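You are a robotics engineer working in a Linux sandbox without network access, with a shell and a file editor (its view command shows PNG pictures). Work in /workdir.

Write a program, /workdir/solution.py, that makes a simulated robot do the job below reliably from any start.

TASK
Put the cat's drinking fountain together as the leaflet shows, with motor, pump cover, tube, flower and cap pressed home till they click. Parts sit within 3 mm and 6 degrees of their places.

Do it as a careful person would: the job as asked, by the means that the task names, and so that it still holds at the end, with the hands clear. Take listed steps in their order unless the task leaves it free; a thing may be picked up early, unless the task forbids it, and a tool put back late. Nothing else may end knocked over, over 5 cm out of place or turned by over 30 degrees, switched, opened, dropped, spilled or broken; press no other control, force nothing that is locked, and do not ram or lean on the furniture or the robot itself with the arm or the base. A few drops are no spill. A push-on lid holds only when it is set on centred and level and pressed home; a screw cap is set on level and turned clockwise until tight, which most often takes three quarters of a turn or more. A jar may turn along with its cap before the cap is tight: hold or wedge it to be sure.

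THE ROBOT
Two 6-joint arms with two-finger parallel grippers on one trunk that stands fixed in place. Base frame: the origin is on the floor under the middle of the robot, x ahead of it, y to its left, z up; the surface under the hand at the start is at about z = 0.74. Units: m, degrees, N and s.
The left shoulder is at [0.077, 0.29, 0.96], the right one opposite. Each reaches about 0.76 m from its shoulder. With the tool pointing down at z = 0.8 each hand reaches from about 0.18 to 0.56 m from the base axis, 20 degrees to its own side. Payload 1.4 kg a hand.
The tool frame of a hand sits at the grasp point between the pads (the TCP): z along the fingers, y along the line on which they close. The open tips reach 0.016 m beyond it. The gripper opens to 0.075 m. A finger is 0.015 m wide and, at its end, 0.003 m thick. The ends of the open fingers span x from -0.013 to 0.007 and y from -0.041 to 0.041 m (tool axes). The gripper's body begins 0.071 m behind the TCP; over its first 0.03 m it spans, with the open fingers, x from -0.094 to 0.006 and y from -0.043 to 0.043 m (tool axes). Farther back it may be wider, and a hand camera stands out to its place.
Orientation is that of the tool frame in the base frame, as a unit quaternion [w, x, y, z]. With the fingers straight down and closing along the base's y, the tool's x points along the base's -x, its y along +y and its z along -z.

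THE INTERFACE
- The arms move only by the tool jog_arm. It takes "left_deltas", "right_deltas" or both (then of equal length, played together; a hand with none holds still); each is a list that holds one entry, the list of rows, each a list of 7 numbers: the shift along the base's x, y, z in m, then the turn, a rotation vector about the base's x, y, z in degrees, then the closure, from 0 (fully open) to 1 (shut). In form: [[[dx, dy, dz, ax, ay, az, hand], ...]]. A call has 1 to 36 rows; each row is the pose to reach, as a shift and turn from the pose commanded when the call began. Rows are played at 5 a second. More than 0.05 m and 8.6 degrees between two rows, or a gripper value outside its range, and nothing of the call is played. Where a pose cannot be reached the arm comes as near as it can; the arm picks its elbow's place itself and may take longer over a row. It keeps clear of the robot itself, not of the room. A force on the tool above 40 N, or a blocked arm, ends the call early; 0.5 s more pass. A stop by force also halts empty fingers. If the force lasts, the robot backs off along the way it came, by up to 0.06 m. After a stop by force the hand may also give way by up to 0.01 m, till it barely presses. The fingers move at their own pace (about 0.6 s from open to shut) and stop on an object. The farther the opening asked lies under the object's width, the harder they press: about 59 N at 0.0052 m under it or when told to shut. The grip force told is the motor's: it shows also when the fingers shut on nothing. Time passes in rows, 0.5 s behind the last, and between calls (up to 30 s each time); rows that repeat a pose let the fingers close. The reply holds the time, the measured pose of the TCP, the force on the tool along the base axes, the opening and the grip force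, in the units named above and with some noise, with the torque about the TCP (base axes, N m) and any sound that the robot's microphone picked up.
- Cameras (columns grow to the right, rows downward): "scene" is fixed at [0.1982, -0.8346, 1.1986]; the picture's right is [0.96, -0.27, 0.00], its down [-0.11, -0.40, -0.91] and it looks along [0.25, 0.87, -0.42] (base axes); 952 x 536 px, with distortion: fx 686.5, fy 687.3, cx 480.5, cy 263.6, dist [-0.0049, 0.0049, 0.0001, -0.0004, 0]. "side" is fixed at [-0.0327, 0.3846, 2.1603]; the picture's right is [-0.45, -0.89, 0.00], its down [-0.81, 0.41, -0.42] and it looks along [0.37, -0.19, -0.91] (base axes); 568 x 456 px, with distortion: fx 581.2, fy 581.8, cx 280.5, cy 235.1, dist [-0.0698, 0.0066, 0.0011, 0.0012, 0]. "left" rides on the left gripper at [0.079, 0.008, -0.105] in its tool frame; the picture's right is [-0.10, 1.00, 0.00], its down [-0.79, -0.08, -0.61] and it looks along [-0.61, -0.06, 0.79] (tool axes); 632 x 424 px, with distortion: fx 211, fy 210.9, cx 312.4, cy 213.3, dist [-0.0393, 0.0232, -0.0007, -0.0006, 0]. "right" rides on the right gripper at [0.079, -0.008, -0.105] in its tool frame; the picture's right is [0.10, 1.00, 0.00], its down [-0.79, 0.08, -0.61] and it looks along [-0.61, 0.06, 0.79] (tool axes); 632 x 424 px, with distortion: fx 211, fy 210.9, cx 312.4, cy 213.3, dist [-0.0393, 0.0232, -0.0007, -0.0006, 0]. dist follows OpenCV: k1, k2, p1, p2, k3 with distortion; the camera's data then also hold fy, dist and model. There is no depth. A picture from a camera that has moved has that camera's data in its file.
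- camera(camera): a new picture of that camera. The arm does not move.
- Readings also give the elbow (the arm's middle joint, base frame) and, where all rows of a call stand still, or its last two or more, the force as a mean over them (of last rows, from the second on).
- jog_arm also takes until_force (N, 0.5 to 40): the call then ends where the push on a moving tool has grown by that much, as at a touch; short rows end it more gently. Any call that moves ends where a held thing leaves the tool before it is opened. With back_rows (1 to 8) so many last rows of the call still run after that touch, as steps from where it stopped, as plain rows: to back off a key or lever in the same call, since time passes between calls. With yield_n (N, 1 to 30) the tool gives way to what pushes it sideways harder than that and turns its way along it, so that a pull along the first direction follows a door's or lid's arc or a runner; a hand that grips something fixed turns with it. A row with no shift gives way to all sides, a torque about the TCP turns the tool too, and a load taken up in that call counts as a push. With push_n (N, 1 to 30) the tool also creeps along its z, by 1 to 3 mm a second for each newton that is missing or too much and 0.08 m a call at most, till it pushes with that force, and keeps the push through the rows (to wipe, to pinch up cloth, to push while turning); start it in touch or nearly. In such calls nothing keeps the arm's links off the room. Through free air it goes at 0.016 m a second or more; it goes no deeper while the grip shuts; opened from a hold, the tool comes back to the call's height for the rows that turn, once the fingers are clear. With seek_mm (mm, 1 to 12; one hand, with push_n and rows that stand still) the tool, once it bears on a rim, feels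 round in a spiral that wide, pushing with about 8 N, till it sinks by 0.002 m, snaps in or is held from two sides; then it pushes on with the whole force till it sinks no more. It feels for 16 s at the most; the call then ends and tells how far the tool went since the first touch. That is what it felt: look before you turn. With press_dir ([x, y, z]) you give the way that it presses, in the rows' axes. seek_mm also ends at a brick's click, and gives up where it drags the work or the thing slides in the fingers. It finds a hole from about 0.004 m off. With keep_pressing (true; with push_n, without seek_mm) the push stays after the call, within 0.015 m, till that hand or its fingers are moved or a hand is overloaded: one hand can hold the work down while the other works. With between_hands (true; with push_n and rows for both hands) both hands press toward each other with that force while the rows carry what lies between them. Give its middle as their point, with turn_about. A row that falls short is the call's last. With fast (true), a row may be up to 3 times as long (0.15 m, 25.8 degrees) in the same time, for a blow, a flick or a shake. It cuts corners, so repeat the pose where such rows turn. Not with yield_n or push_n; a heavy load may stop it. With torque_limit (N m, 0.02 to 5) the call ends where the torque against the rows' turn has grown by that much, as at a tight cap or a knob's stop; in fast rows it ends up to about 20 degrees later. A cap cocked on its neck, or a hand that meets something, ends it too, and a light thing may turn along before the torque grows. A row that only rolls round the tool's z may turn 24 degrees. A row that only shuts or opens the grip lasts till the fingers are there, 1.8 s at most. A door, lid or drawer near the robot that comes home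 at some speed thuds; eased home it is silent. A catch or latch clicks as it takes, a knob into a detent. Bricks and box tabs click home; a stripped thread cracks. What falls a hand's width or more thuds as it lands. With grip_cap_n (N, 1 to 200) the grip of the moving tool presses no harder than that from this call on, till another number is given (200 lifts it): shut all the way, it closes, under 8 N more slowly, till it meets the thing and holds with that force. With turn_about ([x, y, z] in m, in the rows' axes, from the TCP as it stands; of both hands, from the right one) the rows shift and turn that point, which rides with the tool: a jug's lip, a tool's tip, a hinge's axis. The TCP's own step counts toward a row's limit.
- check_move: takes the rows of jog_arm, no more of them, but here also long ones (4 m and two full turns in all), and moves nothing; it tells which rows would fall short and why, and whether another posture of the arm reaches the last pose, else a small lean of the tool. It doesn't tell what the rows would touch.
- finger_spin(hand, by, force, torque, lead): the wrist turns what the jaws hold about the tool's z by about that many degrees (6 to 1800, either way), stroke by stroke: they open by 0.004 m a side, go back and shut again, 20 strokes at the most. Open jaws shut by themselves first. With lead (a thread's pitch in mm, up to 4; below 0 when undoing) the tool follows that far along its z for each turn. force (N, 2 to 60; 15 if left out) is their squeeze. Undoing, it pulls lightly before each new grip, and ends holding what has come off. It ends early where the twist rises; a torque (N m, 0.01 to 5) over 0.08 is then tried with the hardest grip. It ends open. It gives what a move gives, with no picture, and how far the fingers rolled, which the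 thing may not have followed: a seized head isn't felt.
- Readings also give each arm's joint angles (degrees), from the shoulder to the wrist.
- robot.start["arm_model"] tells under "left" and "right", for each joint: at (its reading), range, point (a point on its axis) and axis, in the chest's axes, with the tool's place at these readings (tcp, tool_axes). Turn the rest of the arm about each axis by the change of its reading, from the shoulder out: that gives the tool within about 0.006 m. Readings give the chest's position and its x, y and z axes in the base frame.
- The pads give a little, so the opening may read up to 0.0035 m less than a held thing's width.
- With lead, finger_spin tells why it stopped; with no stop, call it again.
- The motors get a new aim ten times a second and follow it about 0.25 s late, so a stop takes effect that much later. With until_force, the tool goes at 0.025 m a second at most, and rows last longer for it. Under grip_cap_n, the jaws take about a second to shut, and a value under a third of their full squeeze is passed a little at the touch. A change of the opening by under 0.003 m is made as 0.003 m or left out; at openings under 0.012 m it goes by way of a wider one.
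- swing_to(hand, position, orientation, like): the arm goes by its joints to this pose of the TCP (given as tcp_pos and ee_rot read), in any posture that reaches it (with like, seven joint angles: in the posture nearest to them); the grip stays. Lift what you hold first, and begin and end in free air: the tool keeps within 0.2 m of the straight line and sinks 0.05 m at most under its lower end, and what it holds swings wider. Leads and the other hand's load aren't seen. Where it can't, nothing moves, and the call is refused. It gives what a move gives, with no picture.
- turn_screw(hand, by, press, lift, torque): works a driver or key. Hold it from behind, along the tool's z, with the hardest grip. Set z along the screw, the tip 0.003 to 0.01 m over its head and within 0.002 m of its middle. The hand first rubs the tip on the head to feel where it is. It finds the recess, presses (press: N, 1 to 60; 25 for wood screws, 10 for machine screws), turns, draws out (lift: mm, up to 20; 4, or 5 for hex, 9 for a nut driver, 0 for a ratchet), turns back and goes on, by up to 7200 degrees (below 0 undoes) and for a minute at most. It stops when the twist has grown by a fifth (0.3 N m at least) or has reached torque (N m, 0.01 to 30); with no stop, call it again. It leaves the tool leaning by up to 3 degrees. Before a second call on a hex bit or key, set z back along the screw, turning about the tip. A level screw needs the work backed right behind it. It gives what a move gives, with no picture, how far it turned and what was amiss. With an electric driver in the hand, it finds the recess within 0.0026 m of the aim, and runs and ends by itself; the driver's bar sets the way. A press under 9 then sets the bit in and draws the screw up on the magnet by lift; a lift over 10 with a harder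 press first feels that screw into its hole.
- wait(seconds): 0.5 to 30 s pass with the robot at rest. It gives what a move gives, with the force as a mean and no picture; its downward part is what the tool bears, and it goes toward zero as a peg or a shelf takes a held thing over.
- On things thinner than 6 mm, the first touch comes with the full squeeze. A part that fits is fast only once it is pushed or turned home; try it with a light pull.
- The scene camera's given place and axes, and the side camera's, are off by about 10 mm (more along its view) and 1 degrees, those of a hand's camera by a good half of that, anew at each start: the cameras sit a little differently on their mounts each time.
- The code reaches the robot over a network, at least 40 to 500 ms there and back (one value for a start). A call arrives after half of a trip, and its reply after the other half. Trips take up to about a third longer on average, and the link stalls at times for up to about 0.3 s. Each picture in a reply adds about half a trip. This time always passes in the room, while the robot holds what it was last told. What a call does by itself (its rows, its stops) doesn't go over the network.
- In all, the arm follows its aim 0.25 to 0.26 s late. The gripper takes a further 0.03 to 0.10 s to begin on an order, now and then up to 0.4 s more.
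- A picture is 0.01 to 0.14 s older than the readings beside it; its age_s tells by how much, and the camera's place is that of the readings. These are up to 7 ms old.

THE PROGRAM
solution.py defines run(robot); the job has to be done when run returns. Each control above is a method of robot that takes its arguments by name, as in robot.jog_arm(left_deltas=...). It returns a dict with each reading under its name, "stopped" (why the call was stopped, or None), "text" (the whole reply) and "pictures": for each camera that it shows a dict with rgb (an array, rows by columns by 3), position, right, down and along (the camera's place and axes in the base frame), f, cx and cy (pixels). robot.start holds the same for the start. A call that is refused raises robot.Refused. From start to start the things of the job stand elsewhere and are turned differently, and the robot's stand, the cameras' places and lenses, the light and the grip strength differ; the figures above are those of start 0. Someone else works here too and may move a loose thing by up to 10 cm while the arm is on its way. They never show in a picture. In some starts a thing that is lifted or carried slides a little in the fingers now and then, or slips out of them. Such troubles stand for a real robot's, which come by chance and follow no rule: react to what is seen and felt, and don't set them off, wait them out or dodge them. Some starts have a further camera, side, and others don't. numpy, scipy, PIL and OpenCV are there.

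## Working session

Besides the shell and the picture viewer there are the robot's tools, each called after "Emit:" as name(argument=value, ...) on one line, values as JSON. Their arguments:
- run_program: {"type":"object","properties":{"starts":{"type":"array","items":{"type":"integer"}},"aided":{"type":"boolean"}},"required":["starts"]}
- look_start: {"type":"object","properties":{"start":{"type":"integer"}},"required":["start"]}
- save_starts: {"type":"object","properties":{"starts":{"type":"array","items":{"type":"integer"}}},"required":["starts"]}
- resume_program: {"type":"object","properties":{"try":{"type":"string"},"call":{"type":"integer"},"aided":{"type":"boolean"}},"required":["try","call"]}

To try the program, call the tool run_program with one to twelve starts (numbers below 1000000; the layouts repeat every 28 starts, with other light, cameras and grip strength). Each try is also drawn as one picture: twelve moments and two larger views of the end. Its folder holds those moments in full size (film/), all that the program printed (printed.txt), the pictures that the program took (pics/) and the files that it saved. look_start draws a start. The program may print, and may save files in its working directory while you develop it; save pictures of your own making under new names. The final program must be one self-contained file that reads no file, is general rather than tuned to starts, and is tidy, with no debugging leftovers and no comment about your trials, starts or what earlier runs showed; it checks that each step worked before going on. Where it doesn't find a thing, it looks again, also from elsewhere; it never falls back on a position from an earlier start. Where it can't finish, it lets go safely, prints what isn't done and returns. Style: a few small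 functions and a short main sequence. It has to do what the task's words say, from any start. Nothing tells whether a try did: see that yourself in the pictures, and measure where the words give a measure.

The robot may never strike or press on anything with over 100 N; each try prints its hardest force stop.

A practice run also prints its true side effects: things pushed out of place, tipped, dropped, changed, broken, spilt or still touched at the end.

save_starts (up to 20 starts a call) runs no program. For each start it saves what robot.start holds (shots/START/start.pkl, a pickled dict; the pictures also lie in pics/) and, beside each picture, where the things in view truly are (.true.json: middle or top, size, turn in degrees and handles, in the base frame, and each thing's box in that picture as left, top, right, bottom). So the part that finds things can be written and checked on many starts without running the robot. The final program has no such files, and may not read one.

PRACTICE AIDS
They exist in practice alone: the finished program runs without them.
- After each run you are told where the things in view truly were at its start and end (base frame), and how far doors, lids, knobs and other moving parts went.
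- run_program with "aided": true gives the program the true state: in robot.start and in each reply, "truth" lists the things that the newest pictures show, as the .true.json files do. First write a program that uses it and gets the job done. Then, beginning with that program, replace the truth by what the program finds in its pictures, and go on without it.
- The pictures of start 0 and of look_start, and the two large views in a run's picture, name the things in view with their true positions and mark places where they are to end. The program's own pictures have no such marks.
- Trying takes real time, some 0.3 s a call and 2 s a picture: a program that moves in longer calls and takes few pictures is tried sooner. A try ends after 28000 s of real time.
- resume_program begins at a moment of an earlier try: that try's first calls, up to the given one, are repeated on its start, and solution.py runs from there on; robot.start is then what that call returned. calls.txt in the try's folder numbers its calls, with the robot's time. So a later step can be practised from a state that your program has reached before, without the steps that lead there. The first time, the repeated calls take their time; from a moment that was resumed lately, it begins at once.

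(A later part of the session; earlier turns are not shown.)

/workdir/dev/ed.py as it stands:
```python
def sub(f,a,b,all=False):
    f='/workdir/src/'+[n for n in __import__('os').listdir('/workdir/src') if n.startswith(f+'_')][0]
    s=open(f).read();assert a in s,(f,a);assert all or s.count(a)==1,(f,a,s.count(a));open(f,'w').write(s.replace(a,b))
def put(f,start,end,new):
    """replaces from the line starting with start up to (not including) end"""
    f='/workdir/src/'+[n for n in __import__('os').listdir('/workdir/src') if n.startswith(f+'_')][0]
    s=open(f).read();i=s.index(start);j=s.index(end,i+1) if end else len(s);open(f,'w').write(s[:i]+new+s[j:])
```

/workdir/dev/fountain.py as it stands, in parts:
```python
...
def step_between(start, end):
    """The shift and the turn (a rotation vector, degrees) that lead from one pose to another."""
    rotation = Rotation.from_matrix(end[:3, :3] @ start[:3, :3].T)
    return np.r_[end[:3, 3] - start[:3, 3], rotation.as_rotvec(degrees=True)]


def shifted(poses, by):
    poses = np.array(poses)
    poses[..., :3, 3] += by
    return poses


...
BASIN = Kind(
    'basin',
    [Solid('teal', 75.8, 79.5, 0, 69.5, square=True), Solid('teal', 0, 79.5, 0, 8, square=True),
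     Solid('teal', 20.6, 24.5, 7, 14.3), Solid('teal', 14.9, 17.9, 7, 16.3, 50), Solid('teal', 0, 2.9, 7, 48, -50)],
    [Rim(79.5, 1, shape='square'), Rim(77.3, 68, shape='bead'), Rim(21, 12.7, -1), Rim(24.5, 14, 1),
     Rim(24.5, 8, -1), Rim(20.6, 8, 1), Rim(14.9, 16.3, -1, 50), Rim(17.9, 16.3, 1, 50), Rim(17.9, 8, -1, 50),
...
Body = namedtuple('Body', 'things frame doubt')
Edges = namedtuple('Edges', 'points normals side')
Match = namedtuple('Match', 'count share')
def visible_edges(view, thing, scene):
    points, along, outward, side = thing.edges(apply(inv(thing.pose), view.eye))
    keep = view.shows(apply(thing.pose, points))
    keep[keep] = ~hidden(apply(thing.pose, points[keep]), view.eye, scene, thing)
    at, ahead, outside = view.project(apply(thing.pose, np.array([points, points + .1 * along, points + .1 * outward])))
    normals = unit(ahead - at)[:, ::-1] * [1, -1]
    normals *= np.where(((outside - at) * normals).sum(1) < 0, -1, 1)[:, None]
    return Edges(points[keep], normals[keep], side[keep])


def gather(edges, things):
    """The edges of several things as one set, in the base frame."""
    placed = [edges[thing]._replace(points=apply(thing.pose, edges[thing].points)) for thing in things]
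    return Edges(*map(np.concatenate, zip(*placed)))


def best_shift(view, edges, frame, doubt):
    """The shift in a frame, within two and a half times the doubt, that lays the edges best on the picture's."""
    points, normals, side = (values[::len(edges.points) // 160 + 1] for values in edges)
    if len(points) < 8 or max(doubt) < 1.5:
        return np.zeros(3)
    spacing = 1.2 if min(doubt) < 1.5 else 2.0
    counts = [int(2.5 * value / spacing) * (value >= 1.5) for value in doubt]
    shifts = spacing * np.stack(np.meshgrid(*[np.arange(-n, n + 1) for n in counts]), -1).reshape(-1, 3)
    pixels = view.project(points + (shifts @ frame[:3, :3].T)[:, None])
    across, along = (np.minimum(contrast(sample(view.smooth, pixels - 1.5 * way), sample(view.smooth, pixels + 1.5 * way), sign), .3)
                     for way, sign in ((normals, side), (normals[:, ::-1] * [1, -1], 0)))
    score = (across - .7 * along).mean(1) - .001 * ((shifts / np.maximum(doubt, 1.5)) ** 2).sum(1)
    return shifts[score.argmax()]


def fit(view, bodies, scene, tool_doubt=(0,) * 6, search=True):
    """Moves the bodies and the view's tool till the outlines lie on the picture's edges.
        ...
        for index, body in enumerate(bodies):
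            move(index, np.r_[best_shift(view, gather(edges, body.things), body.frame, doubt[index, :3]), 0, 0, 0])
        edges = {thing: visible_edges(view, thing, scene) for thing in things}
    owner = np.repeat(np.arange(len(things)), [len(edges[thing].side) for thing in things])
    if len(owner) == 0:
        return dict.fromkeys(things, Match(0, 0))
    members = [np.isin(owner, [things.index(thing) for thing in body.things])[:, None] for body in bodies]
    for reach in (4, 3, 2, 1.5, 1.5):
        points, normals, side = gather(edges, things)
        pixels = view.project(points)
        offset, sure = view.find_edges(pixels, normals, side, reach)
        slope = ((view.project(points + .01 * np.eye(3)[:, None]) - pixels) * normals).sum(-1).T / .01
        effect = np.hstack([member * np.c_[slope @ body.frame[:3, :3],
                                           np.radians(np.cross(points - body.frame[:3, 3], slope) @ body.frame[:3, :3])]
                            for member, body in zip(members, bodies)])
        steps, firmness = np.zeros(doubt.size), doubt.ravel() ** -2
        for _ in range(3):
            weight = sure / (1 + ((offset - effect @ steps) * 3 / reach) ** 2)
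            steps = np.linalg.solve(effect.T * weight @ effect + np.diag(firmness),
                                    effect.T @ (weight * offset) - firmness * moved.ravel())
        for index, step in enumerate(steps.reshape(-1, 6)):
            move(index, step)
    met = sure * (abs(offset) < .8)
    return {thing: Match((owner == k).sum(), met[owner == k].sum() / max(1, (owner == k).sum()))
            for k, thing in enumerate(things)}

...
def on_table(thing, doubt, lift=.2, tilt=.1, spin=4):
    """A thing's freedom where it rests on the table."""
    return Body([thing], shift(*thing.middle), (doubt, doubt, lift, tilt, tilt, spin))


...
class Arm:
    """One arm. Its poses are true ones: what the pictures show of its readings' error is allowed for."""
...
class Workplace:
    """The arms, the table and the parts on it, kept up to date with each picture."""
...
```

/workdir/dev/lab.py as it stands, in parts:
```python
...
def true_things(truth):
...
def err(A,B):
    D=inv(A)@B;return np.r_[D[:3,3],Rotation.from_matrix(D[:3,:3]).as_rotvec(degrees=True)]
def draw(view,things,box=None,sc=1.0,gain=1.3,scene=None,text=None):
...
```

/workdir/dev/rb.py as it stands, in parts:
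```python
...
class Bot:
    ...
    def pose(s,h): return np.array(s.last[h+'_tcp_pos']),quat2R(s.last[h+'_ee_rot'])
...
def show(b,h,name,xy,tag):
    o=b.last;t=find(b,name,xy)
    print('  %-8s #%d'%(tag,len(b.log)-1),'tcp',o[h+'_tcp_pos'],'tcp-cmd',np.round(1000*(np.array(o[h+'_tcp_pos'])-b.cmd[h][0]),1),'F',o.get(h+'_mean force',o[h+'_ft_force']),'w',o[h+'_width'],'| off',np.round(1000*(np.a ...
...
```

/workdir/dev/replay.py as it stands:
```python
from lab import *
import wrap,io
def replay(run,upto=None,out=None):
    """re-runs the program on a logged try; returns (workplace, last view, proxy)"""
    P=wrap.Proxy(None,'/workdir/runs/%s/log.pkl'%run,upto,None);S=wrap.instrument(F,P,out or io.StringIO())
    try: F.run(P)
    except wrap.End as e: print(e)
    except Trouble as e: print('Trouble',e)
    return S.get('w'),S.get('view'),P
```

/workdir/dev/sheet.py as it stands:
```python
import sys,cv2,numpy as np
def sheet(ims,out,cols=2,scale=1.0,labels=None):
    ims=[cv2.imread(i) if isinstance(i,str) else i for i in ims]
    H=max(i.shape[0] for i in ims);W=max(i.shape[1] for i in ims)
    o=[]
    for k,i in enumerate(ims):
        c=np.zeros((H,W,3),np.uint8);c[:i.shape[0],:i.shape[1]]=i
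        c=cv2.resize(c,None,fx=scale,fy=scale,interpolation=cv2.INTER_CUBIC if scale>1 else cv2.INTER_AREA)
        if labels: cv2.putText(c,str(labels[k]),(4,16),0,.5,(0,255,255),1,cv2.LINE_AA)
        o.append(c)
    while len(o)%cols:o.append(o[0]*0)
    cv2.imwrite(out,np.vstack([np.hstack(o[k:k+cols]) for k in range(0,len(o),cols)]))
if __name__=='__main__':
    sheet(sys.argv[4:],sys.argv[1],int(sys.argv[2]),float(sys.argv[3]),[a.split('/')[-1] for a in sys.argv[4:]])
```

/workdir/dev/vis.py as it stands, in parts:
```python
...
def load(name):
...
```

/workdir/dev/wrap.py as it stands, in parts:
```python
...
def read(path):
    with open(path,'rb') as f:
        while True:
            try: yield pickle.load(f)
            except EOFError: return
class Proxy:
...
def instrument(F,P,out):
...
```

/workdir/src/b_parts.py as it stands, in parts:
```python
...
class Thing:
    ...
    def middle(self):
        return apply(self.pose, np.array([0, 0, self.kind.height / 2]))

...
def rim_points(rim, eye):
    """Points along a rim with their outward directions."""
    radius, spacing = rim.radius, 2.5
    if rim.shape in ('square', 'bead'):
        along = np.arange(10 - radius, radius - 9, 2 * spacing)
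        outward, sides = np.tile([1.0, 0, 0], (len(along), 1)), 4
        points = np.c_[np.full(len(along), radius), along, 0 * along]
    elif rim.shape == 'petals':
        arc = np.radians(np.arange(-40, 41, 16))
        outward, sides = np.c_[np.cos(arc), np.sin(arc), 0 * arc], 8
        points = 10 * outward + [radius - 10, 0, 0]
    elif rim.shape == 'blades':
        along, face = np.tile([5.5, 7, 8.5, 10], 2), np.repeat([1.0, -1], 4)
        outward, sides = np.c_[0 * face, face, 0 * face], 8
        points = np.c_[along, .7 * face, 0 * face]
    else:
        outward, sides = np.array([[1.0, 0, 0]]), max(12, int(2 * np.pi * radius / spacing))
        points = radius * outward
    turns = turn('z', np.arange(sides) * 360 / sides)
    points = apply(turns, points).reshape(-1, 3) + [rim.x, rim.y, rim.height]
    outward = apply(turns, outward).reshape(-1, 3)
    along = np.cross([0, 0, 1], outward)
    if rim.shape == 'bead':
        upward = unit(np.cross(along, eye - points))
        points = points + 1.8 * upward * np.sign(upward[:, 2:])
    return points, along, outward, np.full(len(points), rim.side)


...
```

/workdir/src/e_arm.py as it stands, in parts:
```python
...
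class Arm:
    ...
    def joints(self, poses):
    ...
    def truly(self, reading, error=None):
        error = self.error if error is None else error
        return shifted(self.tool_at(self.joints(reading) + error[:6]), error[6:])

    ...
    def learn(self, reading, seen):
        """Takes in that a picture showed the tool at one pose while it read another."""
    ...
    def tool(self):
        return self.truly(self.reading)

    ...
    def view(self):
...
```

```bash
cd /workdir/runs; p(){ awk -v a=$2 -v b=$3 '{n=substr($1,2)+0; if(n>=a&&n<=b)print}' $1/trace.txt | sed 's/  */ /g;s/\[ /[/g' | cut -c1-${4:-170}; }; p 012_start17 51 81; p 012_start17 290 299;  p 012_start17 335 362
```

```text
#51 look l corr [-0.5 -0.2 -0.4 0.1 -0.1 -0. ] held 0.64 relerr [-3.6 -0.5 0.6] foot 16.4/17 tilt 0.2/0 basi 43/97
#51 INSERT left [0. 0. 8.]
#51 LINE_UP left [0. 0. 8.]
#52 jog l travel [475.2 -3.6 824.5] lag [0.2 -0.2 -0.9] F -1.0 w 38.8 relerr [-4.3 -0.9 1. ] foot 55.0/55 tilt 0.3/0
#53 look l corr [-1.7 -1.3 -1.1 -0.1 -0.2 0.1] held 0.73 relerr [-0.3 1.2 2.1] foot 54.1/55 tilt 0.6/0 basi 377/73
#54 jog l steer [477.4 -2.8 852.5] lag [-0.3 -0.3 -0.1] F -0.8 w 38.8 relerr [-1. 0.2 1.9] foot 83.3/84 tilt 0.3/1
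#55 look l corr [0.1 0.4 0.8 -0.1 -0. 0. ] held 0.75 relerr [-0.6 0.4 1.5] foot 83.8/84 tilt 0.4/1 basi 448/72
#56 jog l steer [477.8 -0.9 796.6] lag [-0.5 0.9 -0.1] F -0.2 w 38.8 relerr [0.2 0.8 1.2] foot 27.1/27 tilt 0.4/1
#57 jog l steer [478.6 -2. 796.5] lag [0. 1.1 -0.1] F -0.8 w 38.8 relerr [0.5 1.8 1.3] foot 27.0/27 tilt 0.6/2
#58 look l corr [0.5 0.2 -0.9 -0.2 -0.3 0.1] held 0.60 relerr [-0.5 1.8 2.3] foot 26.1/27 tilt 0.7/2 basi 319/70
#59 jog l steer [477. -2.4 788.4] lag [-0.5 0.6 -0.4] F -0.3 w 38.8 relerr [-0.3 3.4 2.6] foot 18.7/20 tilt 0.8/2
#60 jog l steer [477.4 -2.4 787.4] lag [-0.7 0.2 -1.7] F -1.1 w 38.8 relerr [0.1 3.4 1.6] foot 17.8/18 tilt 0.5/2
#61 jog l steer [477.9 -2.3 787.8] lag [-0.2 -0.1 -2.6] F -1.4 w 38.8 relerr [-0.4 2.3 1.2] foot 18.2/19 tilt 0.5/2
#62 jog l steer [477.6 -1.7 789. ] lag [-0.2 0.2 -2.4] F -1.5 w 38.8 relerr [0. 2.7 2. ] foot 19.4/20 tilt 0.7/2
#63 look l corr [0.8 0.8 0.1 0.1 0.2 0. ] held 0.67 relerr [0.4 1.8 1.6] foot 19.8/20 tilt 1.1/2 basi 290/74
#64 jog l steer [477.2 -1.5 787. ] lag [-1.6 0.8 -2.7] F -1.2 w 38.8 relerr [0.5 1.5 1.6] foot 17.8/18 tilt 0.8/1
#65 jog l steer [479. -2.6 787.7] lag [-1.2 0.3 -2.3] F -1.1 w 38.8 relerr [-0.5 1.6 0.9] foot 18.5/19 tilt 0.4/1
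#66 jog l steer [479. -2.1 787.9] lag [-0.8 0.2 -1.8] F -0.8 w 38.8 relerr [-0.4 2.1 1.7] foot 18.7/20 tilt 0.5/1
#67 look l corr [0.1 0.2 0.5 0.2 0.2 -0. ] held 0.63 relerr [-0.1 1.8 1.2] foot 19.2/20 tilt 0.7/1 basi 296/72
#67 SINK left 748.0 34
#68 jog l sink [478.8 -1.5 784.5] lag [-1.2 0.6 -0.1] F -0.2 w 38.8 relerr [0.3 1.4 1.1] foot 15.3/16 tilt 0.7/1
#69 jog l sink [478.8 -2. 780. ] lag [-1.2 0.1 -0.9] F -0.4 w 38.8 relerr [0.2 1. 0.6] foot 10.8/11 tilt 0.6/1
#70 jog l sink [479.3 -2.3 778.5] lag [-0.7 -0.2 0.1] F -0.4 w 38.8 relerr [-0.3 1.3 1.1] foot 9.3/10 tilt 0.6/1
#71 jog l sink [479. -2.2 777.2] lag [-1. -0.1 1.3] F 5.3 w 38.8 relerr [-0. 0.2 1.4] foot 8.0/9 tilt 0.6/1
#72 jog l sink [479.3 -2.2 776.6] lag [-0.6 -0.1 3.2] F 8.6 w 38.8 relerr [-0.3 0.2 2. ] foot 7.4/9 tilt 0.6/1
#73 jog l sink [479.1 -2.6 776.1] lag [-0.8 -0.5 5.2] F 8.2 w 38.8 relerr [0.9 0.5 2.5] foot 6.9/9 tilt 0.6/1
#74 jog l sink [478.9 -2.7 775.4] lag [-1. -0.6 7. ] F 11.3 w 38.8 relerr [0.1 0.6 3.2] foot 6.2/9 tilt 0.6/1
#75 jog l sink [478.6 -2.7 774.8] lag [-1.3 -0.6 8.9] F 15.3 w 38.8 relerr [0.4 0.6 3.8] foot 5.6/9 tilt 0.6/1
#76 jog l sink [478.3 -2.2 773.7] lag [-1.6 -0.1 10.2] F 16.4 w 38.8 relerr [0.8 0.1 3.9] foot 4.5/8 tilt 0.7/0 heard: snap
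#77 jog l unload [478.7 -2.3 775.4] lag [-1.2 -0.2 4.5] F 5.7 w 38.6 relerr [0.3 0.2 2.2] foot 6.2/8 tilt 0.5/0
#78 jog l unload [478.8 -2.3 775.7] lag [-1.1 -0.2 2.2] F 3.0 w 38.6 relerr [0.2 0.2 1.9] foot 6.5/8 tilt 0.5/0
#78 RELEASE left 50
#79 jog l set_fingers [479.4 -2.1 772.9] lag [-0.5 -0. -0.6] F 0.9 w 49.7 relerr [-0.4 -0. 4.7] foot 3.7/8 tilt 0.6/0
#80 jog l release [478.8 -2.4 801. ] lag [-0.6 -0.3 -1.9] F -0.8 w 49.7 
#81 look l corr [-0.3 -0.3 0.7 0.4 0.2 -0. ] basi 454/61
#81 seated motor off [0.1 0. -0.3] ([0.748, 0.778], 0, -113.0) -101.0
#81 NEXT_MOVE rotor[335.2 357.5 754.5] None
#81 plan left lean 15 r 278 joints [-12. 16. 138. 10. 87. -4.] to [0. 0. 20.5] True
#81 PICK left rotor[335.2 357.5 754.5] [-2.8 0.7 37. ]
#290 look r corr [0. 0. -0.4 -0.1 -0.1 0. ] held 1.00 relerr [0.3 -1.3 1. ] foot 21.5/21 tilt 1.2/2 basi 199/87
#290 SINK right 748.0 8
#291 jog r sink [469.1 -59.4 804.2] lag [0.1 0.7 0.8] F 0.1 w 26.5 relerr [0.2 -1.9 1.6] foot 15.9/16 tilt 1.2/2
#292 jog r sink [468.7 -59.9 801.2] lag [-0.3 0.2 1.8] F 3.6 w 26.5 relerr [0.6 -1.5 1.6] foot 13.0/14 tilt 1.3/2
#293 jog r sink [469. -59.9 799.3] lag [0.1 0.3 2.4] F 3.8 w 26.5 relerr [0.2 -1.5 1.4] foot 11.1/12 tilt 1.4/2
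#294 jog r sink [468.8 -59.9 798.2] lag [-0.2 0.3 3.7] F 7.1 w 26.5 relerr [0.5 -1.5 2.5] foot 10.0/11 tilt 1.4/2
#295 jog r sink [468.9 -59.7 797. ] lag [-0.1 0.5 5. ] F 7.8 w 26.5 relerr [0.4 -0.7 2.7] foot 8.8/10 tilt 1.4/2
#296 jog r unload [469.1 -59.6 797.7] lag [0.2 0.6 2.1] F 2.9 w 26.5 relerr [0. -0.8 2.1] foot 9.4/10 tilt 1.4/2
#296 RELEASE right 38
#297 jog r set_fingers [469.4 -59.3 796.8] lag [0.4 0.9 1.2] F 1.2 w 38.5 relerr [-0.2 -1.2 3. ] foot 8.5/10 tilt 1.5/2
#298 jog r release [468.8 -59.1 817. ] lag [-0.6 0.2 -1.7] F -0.6 w 38.5 
#299 look r corr [0.2 -0.5 -0. 0. 0. -0. ] basi 323/79
#299 seated cartridge off [0.7 0.1 2.3] ([0.75, 0.793], 2, 45.0) -101.0
#299 NEXT_MOVE float[379.5 -238.7 748.5] None
#299 plan right lean 10 r 323 joints [11. 32. 116. 26. 89. -5.] to [316. 32. 740.] False
#299 PICK right float[379.5 -238.7 748.5] [-1.8 -0.5 24.8]
#335 look l corr [0.2 -0.3 -0.7 0.1 0.2 0. ] held 0.99 relerr [-3.1 2.6 0.6] foot 17.0/17 tilt 0.3/0 basi 104/78
#335 INSERT left [-50. 0. 8.]
#335 LINE_UP left [-50. 0. 8.]
#336 jog l travel [487.5 49.1 853.5] lag [-0.2 0.2 -1.3] F -0.4 w 24.9 relerr [-2.9 0.7 1.7] foot 88.9/90 tilt 0.5/1
#337 look l corr [-0.8 -1.2 -0. 0.6 0.2 0.1] held 0.95 relerr [0.1 0.4 1.3] foot 89.3/90 tilt 0.5/1 basi 283/66
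#338 jog l steer [489.4 47.3 847.6] lag [-0.5 -0.3 -0.5] F -0.2 w 24.9 relerr [0.5 0.1 1.3] foot 83.3/83 tilt 0.6/1
#339 look l corr [0.4 -0.1 -0.2 0.7 0.3 0. ] held 0.99 relerr [0.3 -0.5 1.2] foot 83.4/83 tilt 0.8/1 basi 297/70
#340 jog l steer [490.7 48.3 824.9] lag [0.4 0.7 -0. ] F 0.9 w 24.9 relerr [0.3 -0.5 1.7] foot 61.0/62 tilt 0.3/1
#341 jog l steer [489.7 47.1 823.2] lag [0.4 0.6 -1.3] F 0.6 w 24.9 relerr [0.3 0.8 1.4] foot 59.3/60 tilt 0.5/1
#342 look l corr [0.5 2.9 3.1 0.3 -0. -0.1] held 0.81 relerr [-0.5 -1.8 -1.9] foot 62.4/60 tilt 0.3/1 basi 246/63
#343 jog l steer [489. 47.4 816.9] lag [-0.2 0.5 -0.6] F -0.1 w 24.9 relerr [-0.3 -1.1 -1.6] foot 53.1/50 tilt 0.4/2
#344 look l corr [1. 1.4 0.1 0.1 0.1 0.1] held 0.72 relerr [-1.6 -4.1 -3. ] foot 54.4/50 tilt 1.4/2 basi 206/70 filt 35/69
#345 jog l steer [489.6 47. 815.1] lag [0.3 1.7 0.5] F 1.3 w 24.9 relerr [-0.2 -3.4 -3. ] foot 52.5/49 tilt 0.6/1
#346 jog l steer [489.2 46.9 814.1] lag [0.4 2.8 0.6] F 2.6 w 24.9 relerr [-0.9 -2.4 -3.1] foot 51.5/48 tilt 0.3/1
#347 jog l steer [489.1 46.7 814.1] lag [0.3 3.8 0.7] F 2.2 w 24.9 relerr [-0.7 -2.3 -3.1] foot 51.5/48 tilt 0.5/1
#348 jog l steer [489.2 47.2 813.9] lag [0.4 5.2 0.6] F 3.6 w 24.9 relerr [-0.9 -2.7 -2.9] foot 51.3/48 tilt 0.1/0
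#349 jog l steer [489.2 46.6 814.2] lag [0.5 6. 0.8] F 2.1 w 24.9 relerr [0.2 -2.1 -3.2] foot 51.6/48 tilt 0.5/1
#350 look l corr [1. 1.2 0.3 0.1 0.1 0.1] held 0.87 relerr [-0.9 -3.3 -3.4] foot 51.8/48 tilt 0.4/1 basi 201/80 filt 31/68
#351 jog l steer [490. 47.6 814.4] lag [1.3 7.8 1. ] F 4.6 w 24.9 relerr [-1.7 -3.1 -3.3] foot 51.7/48 tilt 0.3/1
#352 jog l steer [489.8 47.4 814.2] lag [1.9 9.5 1.1] F 5.5 w 24.9 relerr [-1.5 -2.9 -3. ] foot 51.5/48 tilt 0.2/1
#353 jog l steer [489.9 47.4 814. ] lag [2.5 11.1 1. ] F 4.7 w 24.9 relerr [-1.6 -2.9 -2.9] foot 51.3/48 tilt 0.3/1
#354 jog l steer [489.8 47.1 814.1] lag [3.1 12.4 1. ] F 4.2 w 24.9 relerr [-1.5 -2.6 -3. ] foot 51.4/48 tilt 0.3/1
#355 jog l steer [489.5 46.9 814. ] lag [3.4 13.5 0.8] F 6.5 w 24.9 relerr [-1.2 -2.4 -2.9] foot 51.3/48 tilt 0.3/1
#356 look l corr [0.6 -0.4 -0.8 0.4 0.4 0.1] held 0.93 relerr [-1.1 -2.4 -1.8] foot 50.3/48 tilt 0.1/1 basi 204/76 filt 31/65
#357 jog l steer [490.1 46.5 813.5] lag [3.8 14.6 0. ] F 4.7 w 24.9 relerr [-1.1 -2.4 -2.1] foot 50.6/48 tilt 0.1/1
#358 jog l steer [490.1 46.4 813.9] lag [4.2 15.5 -0.4] F 3.2 w 24.9 relerr [-1. -2.2 -2.5] foot 50.9/48 tilt 0.4/1
#359 jog l steer [490. 46. 813.9] lag [4.5 16.1 -0.8] F 3.4 w 24.9 relerr [-0.9 -1.9 -2.5] foot 51.0/48 tilt 0.4/1
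#360 jog l steer [489.7 45.1 814.5] lag [4.5 15.8 -0.6] F 3.8 w 24.9 relerr [-0.6 -2. -2.1] foot 51.6/49 tilt 0.4/1
#360 SINK left 773.0 8
#361 jog l sink [488.9 43.5 812.1] lag [3.8 14.2 4. ] F 11.6 w 24.8 relerr [0.2 -1.3 -0.7] foot 49.1/45 tilt 0.5/12
#362 jog l unload [488.9 43. 813.3] lag [3.7 13.7 -0.1] F 3.7 w 24.8 relerr [-0.8 -1.7 -0.9] foot 50.3/45 tilt 0.8/11
#362 LINE_UP left [-50. 0. 8.]
```

```bash
cd /workdir/dev; cat > show.py <<'E'
# usage: show.py run n1,n2,.. [scale] [box]   overlays of the program's estimate after these looks
from replay import *
run=sys.argv[1];ns=list(map(int,sys.argv[2].split(',')));sc=float(sys.argv[3]) if len(sys.argv)>3 else 2.5
box=tuple(map(int,sys.argv[4].split(','))) if len(sys.argv)>4 else (170,130,460,424)
P=wrap.Proxy(None,'/workdir/runs/%s/log.pkl'%run,max(ns),None);S=wrap.instrument(F,P,io.StringIO());ims=[]
mt=F.Workplace.match
def match(w,view):
    mt(w,view)
    if P.n in ns:
        a=view.arm
        if a.held:a.held.pose=view.tool@a.grip
        ims.append(draw(view,w.things,box,sc,1.5,text=str(P.n)))
F.Workplace.match=match
try:F.run(P)
except (wrap.End,Trouble) as e:print(e)
sheet(ims,'../v/a.png',min(len(ims),max(1,int(1950/ims[0].shape[1]))))
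E
time python show.py 012_start17 58,67,339,342 3 160,110,470,424
```

```text
upto
real	0m25.868s
user	0m24.434s
sys	0m1.051s
```

View /workdir/v/a.png

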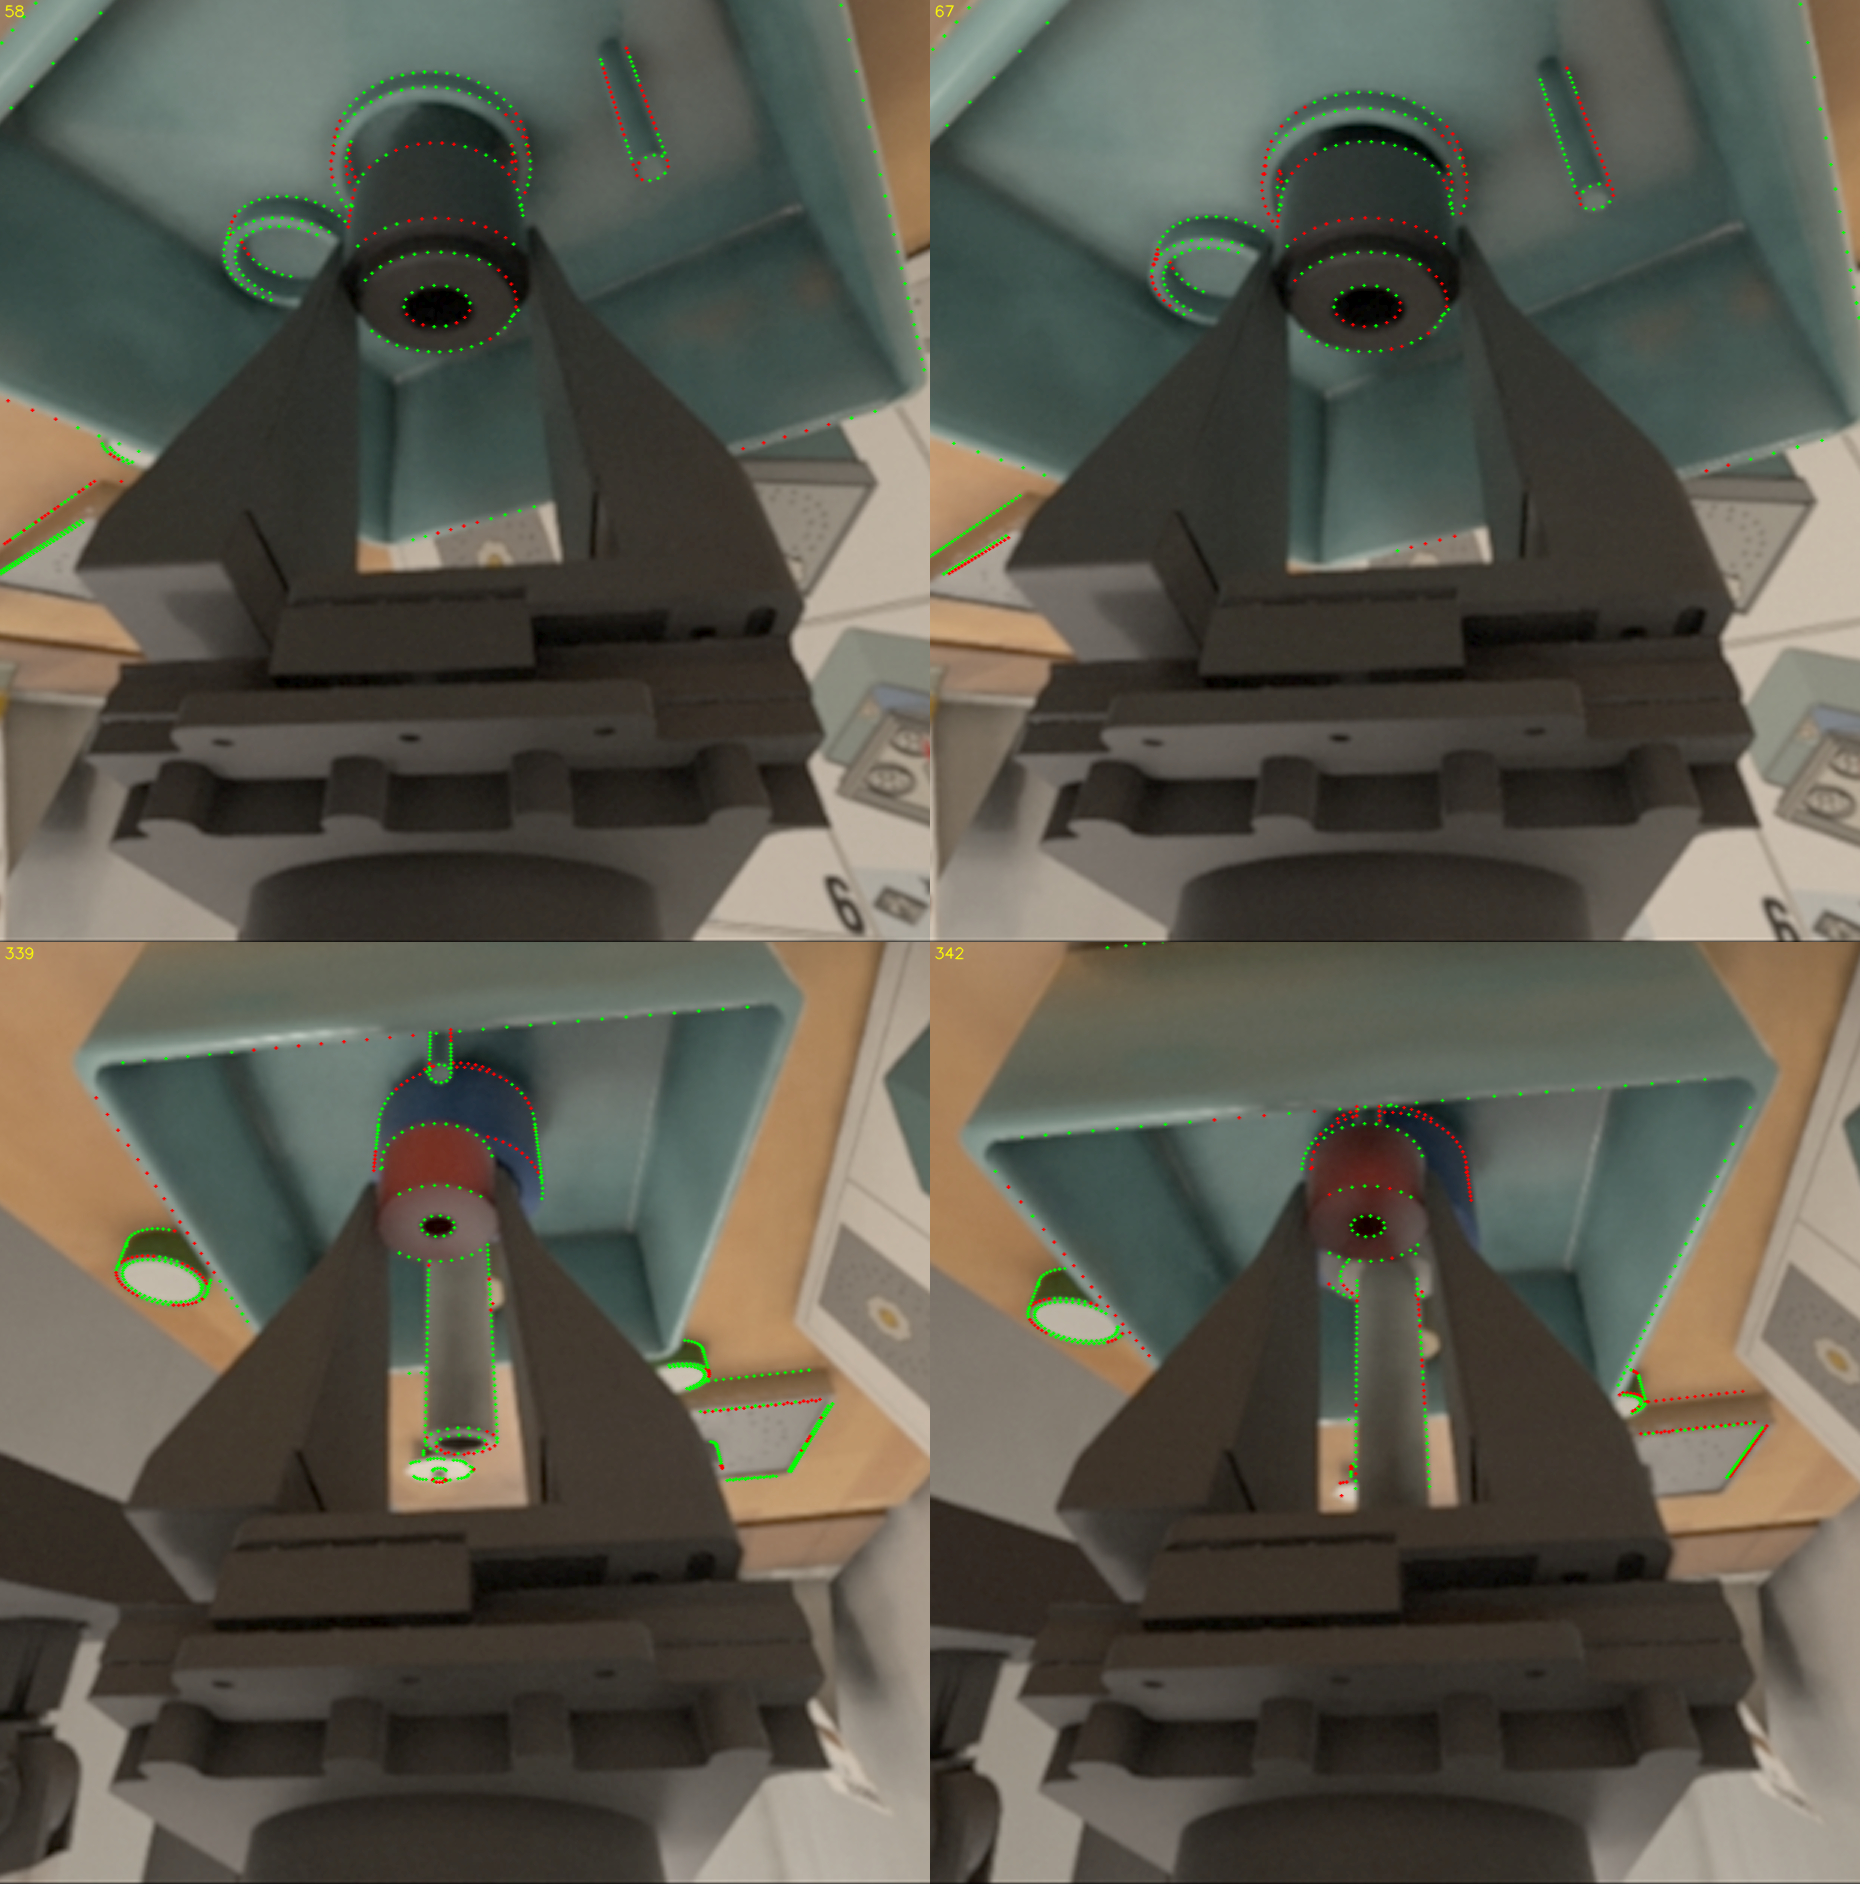

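```bash
cd /workdir/dev; python - <<'E'
from ed import *
# denser straight rims, weights by the length in the picture that each point stands for
sub('b',"np.arange(10 - radius, radius - 9, 2 * spacing)","np.arange(10 - radius, radius - 9, spacing)")
sub('c',"Edges = namedtuple('Edges', 'points normals side')","Edges = namedtuple('Edges', 'points normals side weight')")
sub('c',"    return Edges(points[keep], normals[keep], side[keep])","    return Edges(points[keep], normals[keep], side[keep], np.minimum(6 * norm(ahead - at, axis=1), 1.5)[keep])")
sub('c',"    points, normals, side = (values[::","    points, normals, side, _ = (values[::")
sub('c',"        points, normals, side = gather(edges, things)","        points, normals, side, worth = gather(edges, things)")
sub('c',"weight = sure / (1","weight = worth * sure / (1")
E
cat > tj.py <<'E'
# true joint errors at each look of a logged run
from lab import *
import wrap
run=sys.argv[1];rob=None;out=[];arms={};last=None;truth=None;prev={}
for n,(name,kw,o) in enumerate(wrap.read('/workdir/runs/%s/log.pkl'%run)):
    if n==0: rob=types.SimpleNamespace(start=o);arms={h:Arm(rob,h) for h in('left','right')}
    if name=='jog_arm':
        h='left' if 'left_deltas' in kw else 'right';arms[h].reply=o
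    if name!='camera':continue
    h=kw['camera'];a=arms[h];rob.camera=lambda camera:o;a.opening=75 if a.width>74 else 0
    v=a.view();T=true_things(o['truth'])
    still=[t for t in T if (t.pose[2,3]<741 and norm(t.middle-v.tool[:3,3])>30 or t.kind is BASIN or t.lying and t.middle[2]<755) and norm(t.middle-v.eye)<400]
    if not still:continue
    B=[on_table(t,.4,.1,.05,.4) for t in still]
    if n<40:
        for d in ((12,12,8,2,2,2),(8,8,8,2,2,2)):m=fit(v,B,T,d)
    for d in ((4,4,4,1.5,1.5,1.5),(3,3,3,1.5,1.5,1.5)):m=fit(v,B,T,d)
    cnt=sum(x.count for x in m.values());sh=sum(x.count*x.share for x in m.values())/max(cnt,1)
    if sh>.5:
        a.error_spread+=np.diag([.1,.1,.1,.3,.5,.3,0,0,0])**2;a.learn(v.reading,v.tool)
    out.append((n,h,v.reading,v.tool,cnt,sh,a.mount))
pickle.dump(out,open('tj_%s.pkl'%run,'wb'))
E
python tj.py 012_start17 & python tj.py 012_start12; wait; cat > tj2.py <<'E'
from lab import *
import wrap
run=sys.argv[1];O=pickle.load(open('tj_%s.pkl'%run,'rb'));rob=types.SimpleNamespace(start=next(wrap.read('/workdir/runs/%s/log.pkl'%run))[2])
np.set_printoptions(precision=2)
for h in sys.argv[2:3]:
    a=Arm(rob,h);G=[o for o in O if o[1]==h and o[5]>.6 and o[4]>150]
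    f=lambda e:np.concatenate([step_between(a.truly(o[2],e),o[3])*[1,1,1,3,3,3] for o in G])
    e=least_squares(f,np.zeros(9),loss='soft_l1').x;print(h,e,np.std(f(e).reshape(-1,6)/[1,1,1,3,3,3],0));p=None
    np.set_printoptions(precision=1)
    for o in G:
        q=a.joints(o[2]);d=a.joints(shifted(o[3],-e[6:]))-q-e[:6]
        if int(sys.argv[3])<=o[0]<=int(sys.argv[4]):print(o[0],o[4],'%.2f'%o[5],d,'dq',(q-p).round(1) if p is not None else '',err(a.truly(o[2],e),o[3]))
        p=q
E
python tj2.py 012_start17 left 40 200
```

```text
left [ 0.17  0.33 -0.55  1.31  1.41 -2.45  2.01 -2.79 -0.96] [1.58 1.86 1.42 0.53 0.38 0.21]
41 1441 0.83 [ 0.2 -0.5  0.8 -0.6  0.1  0.1] dq [-1.4 -6.6  4.7  2.  -0.1 -1. ] [ 1.  -1.2 -0.1 -0.  -0.2  0.1]
44 899 0.85 [ 0.1 -0.2  0.3 -0.2  0.2 -0.1] dq [ 13.2 -22.8  46.4 -29.   -0.3  -6.6] [ 0.4 -0.  -0.5 -0.2 -0.2  0.2]
46 854 0.85 [-0.1 -0.2  0.2 -0.   0.3 -0.2] dq [ 0.3  2.1  1.5 -3.5 -0.  -0.1] [-0.1  1.7 -0.8 -0.3 -0.1  0. ]
48 600 0.88 [-0.2 -0.2  0.4 -0.5  0.2 -0.3] dq [ 0.2  3.7  1.2 -5.   0.1 -0. ] [-0.3  2.1 -0.2 -0.2 -0.3  0.1]
51 726 0.90 [-0.1 -0.2  0.4 -0.4  0.3 -0.2] dq [ 0.  -2.5 -0.9  3.5 -0.   0.3] [ 0.2  1.5  0.  -0.3 -0.2  0.2]
53 823 0.81 [ 0.3 -1.2  2.6 -2.   0.3  0.1] dq [ -4.8  27.  -58.1  31.   -3.2 -12.6] [ 1.2 -2.   0.9 -0.2 -0.6  0.2]
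55 1002 0.76 [ 0.4 -0.9  1.9 -1.3  0.4  0.3] dq [-0.6  1.1 -8.8  8.3 -0.7 -0.8] [ 1.  -2.7  0.6 -0.3 -0.2  0.1]
58 666 0.76 [ 0.3 -1.7  3.6 -2.9  0.4  0.3] dq [-0.1  3.1  7.  -9.3 -0.  -0.3] [ 1.  -1.5  0.7 -0.4 -1.  -0. ]
63 591 0.81 [ 0.1 -0.6  1.4 -1.1  0.3  0.2] dq [ 0.1 -0.   1.5 -1.5  0.1  0.1] [ 0.9 -0.3  0.8 -0.3 -0.3 -0.1]
67 575 0.80 [ 0.1 -0.5  1.  -0.8  0.3  0.1] dq [ 0.1 -0.5  1.3 -1.5  0.1  0.1] [ 0.9  0.   0.4 -0.3 -0.1 -0. ]
81 693 0.77 [ 0.1 -0.1  0.4 -0.3  0.2  0.1] dq [ 0.1 -0.9 -1.1  1.9  0.1  0.2] [ 1.2 -0.4  1.  -0.2  0.1 -0. ]
84 1201 0.72 [ 0.1 -0.4  0.1  0.2 -0.2  0.4] dq [-47.9 -51.   81.6 -31.2  -0.3  -0.7] [ 0.1 -1.7 -1.3  0.3 -0.1 -0.2]
86 1115 0.73 [ 0.4 -0.5  0.2  0.2 -0.2  0.5] dq [-0.3  2.2  0.8 -2.9 -0.1 -0.7] [ 0.  -2.7 -1.5  0.2 -0.1 -0.1]
88 746 0.77 [ 0.2 -0.3 -0.1  0.4 -0.3  0.4] dq [-0.1  4.7  2.1 -7.1  0.2 -0.5] [-0.3 -2.2 -1.4  0.4  0.  -0.2]
91 741 0.78 [ 0.3 -0.3 -0.   0.4 -0.1  0.4] dq [-0.1 -3.3 -1.2  4.5 -0.1  0.1] [ 0.1 -2.3 -1.3  0.2  0.1 -0.1]
94 851 0.79 [ 0.1 -1.   1.9 -1.3  0.1  0.1] dq [ 48.8  43.7 -83.5  39.4   4.   15.6] [ 1.5 -0.5 -0.1 -0.  -0.4 -0. ]
96 881 0.79 [ 0.3 -2.   4.1 -2.5  0.2  0.1] dq [ -0.3   5.9 -17.3  14.2   0.6   0.9] [ 2.2 -2.1  0.2 -0.1 -0.5  0.2]
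99 810 0.79 [ 0.3 -0.8  1.7 -1.2  0.4  0.1] dq [ -0.2  -7.1  20.5 -16.8  -0.1   0.5] [ 1.9 -1.6  0.4 -0.2 -0.4  0.2]
101 779 0.81 [ 0.3 -0.7  1.5 -1.1  0.3  0.1] dq [ 0.  -0.8  3.4 -3.5  0.1  0.3] [ 1.9 -1.7  0.2 -0.1 -0.3  0.1]
113 729 0.80 [ 0.2 -0.7  1.6 -1.2  0.3  0.1] dq [-0.   1.   0.2 -1.4 -0.2  0. ] [ 1.6 -1.1  0.5 -0.1 -0.4  0.1]
116 1353 0.75 [ 0.1 -0.2 -0.2  0.3 -0.1  0.1] dq [-24.4 -45.4  74.4 -26.6  -3.5 -14.2] [-0.7 -0.9 -1.1  0.1 -0.1  0. ]
118 1273 0.75 [ 0.  -0.2 -0.1  0.3 -0.   0.2] dq [ 0.5  3.8  1.7 -5.4 -0.   0.4] [-0.9 -0.4 -1.1  0.  -0.1 -0.1]
122 1009 0.70 [ 0.1 -0.2  0.1 -0.1 -0.1  0.1] dq [ 0.   4.9  1.9 -6.9 -0.1  0. ] [-0.9 -1.  -0.6  0.1 -0.3  0. ]
125 1189 0.74 [-0.1 -0.2  0.1 -0.1 -0.3 -0.2] dq [-0.2 -3.8 -1.2  5.  -0.  -0.1] [-0.7 -0.2 -0.6  0.2 -0.3  0.1]
127 877 0.69 [ 0.1  0.8 -1.   0.5 -0.5 -0.4] dq [ 23.1  37.2 -75.4  36.    2.5  11.7] [-0.5 -1.6  2.1  0.4  0.3  0.5]
129 880 0.71 [-0.3  1.1 -1.5  0.8 -0.6 -0.5] dq [ 0.6  1.8 -6.6  4.8  0.2  0.8] [-1.1  1.4  2.5  0.5  0.4  0.1]
131 791 0.69 [-0.4  1.  -1.6  1.1 -0.7 -0.6] dq [ 0.4 -0.4  6.  -6.1  0.3  0.9] [-1.   1.7  1.5  0.5  0.5  0.2]
136 776 0.81 [ 0.2 -0.6  1.2 -0.9  0.2 -0. ] dq [-0.1 -0.2  1.9 -2.3 -0.6 -0.3] [ 1.5 -0.8  0.1 -0.1 -0.3  0.2]
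142 773 0.70 [-0.3  0.7 -1.1  0.7 -0.5 -0.5] dq [ 0.   0.2 -0.4  0.2  0.4 -0. ] [-0.6  1.6  1.7  0.4  0.4  0.2]
144 775 0.70 [-0.3  0.8 -1.3  0.8 -0.5 -0.5] dq [ 0.  -0.1  0.3 -0.3 -0.1  0.4] [-0.7  1.5  1.6  0.4  0.5  0.3]
159 754 0.78 [ 0.  -0.3  0.7 -0.5  0.  -0.2] dq [ 0.1 -0.8 -0.8  1.6  0.5  0. ] [ 1.1  0.2  0.4 -0.  -0.1  0.2]
162 684 0.83 [ 0.4 -0.3  0.3 -0.  -0.3  0.2] dq [-61.3 -32.4  59.1 -23.2  -1.   -5.3] [ 0.9 -3.5 -1.   0.4 -0.1  0.2]
164 692 0.78 [ 0.4 -0.3  0.1 -0.1 -0.2  0.2] dq [-1.   1.9  0.1 -2.  -0.3 -1.2] [-0.5 -3.5 -1.2  0.4 -0.2  0.2]
167 422 0.72 [ 0.1 -1.2  1.6 -0.9 -0.2  0.2] dq [ 0.2  4.1  1.8 -5.8  0.1  0.1] [ 3.9 -0.9 -2.4  0.2 -0.5 -0.1]
171 600 0.78 [ 0.3 -1.4  1.5 -0.2  0.1  0.7] dq [ 0.1 -3.  -1.2  3.8  0.4 -0.1] [ 4.9 -1.4 -3.7 -0.  -0.1 -0.4]
174 863 0.83 [-0.   0.1  0.  -0.  -0.1 -0.2] dq [ 61.5  34.  -75.8  42.6  -7.3 -23.5] [0.6 0.2 1.1 0.1 0.1 0.1]
176 865 0.82 [-0.3 -0.1  0.5 -0.4 -0.2 -0.3] dq [ 0.3  0.7 -1.1  0.8  0.   0.3] [ 1.5  2.2  1.1  0.1 -0.   0. ]
178 875 0.78 [-0.3 -0.   0.3 -0.2 -0.1 -0.2] dq [ 0.4  0.1  3.3 -3.2  0.   0.2] [ 1.4  1.9  1.   0.1  0.  -0.1]
180 866 0.76 [ 0.  -0.3  0.6 -0.2  0.4 -0. ] dq [-0.1  0.4  1.  -1.5  0.   0.1] [ 1.4  0.5 -0.5 -0.3  0.2  0. ]
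197 787 0.76 [-0.1 -0.3  0.7 -0.3  0.3 -0. ] dq [ 0.1  1.1  3.1 -4.1  0.2  0. ] [ 1.8  1.   0.3 -0.3  0.2 -0.1]
200 678 0.76 [-0.2 -0.2  0.3 -0.2  0.2 -0.1] dq [-26.1 -52.6  98.3 -59.2 -36.4 -33. ] [ 0.8  0.3 -1.  -0.3  0.   0.1]
```

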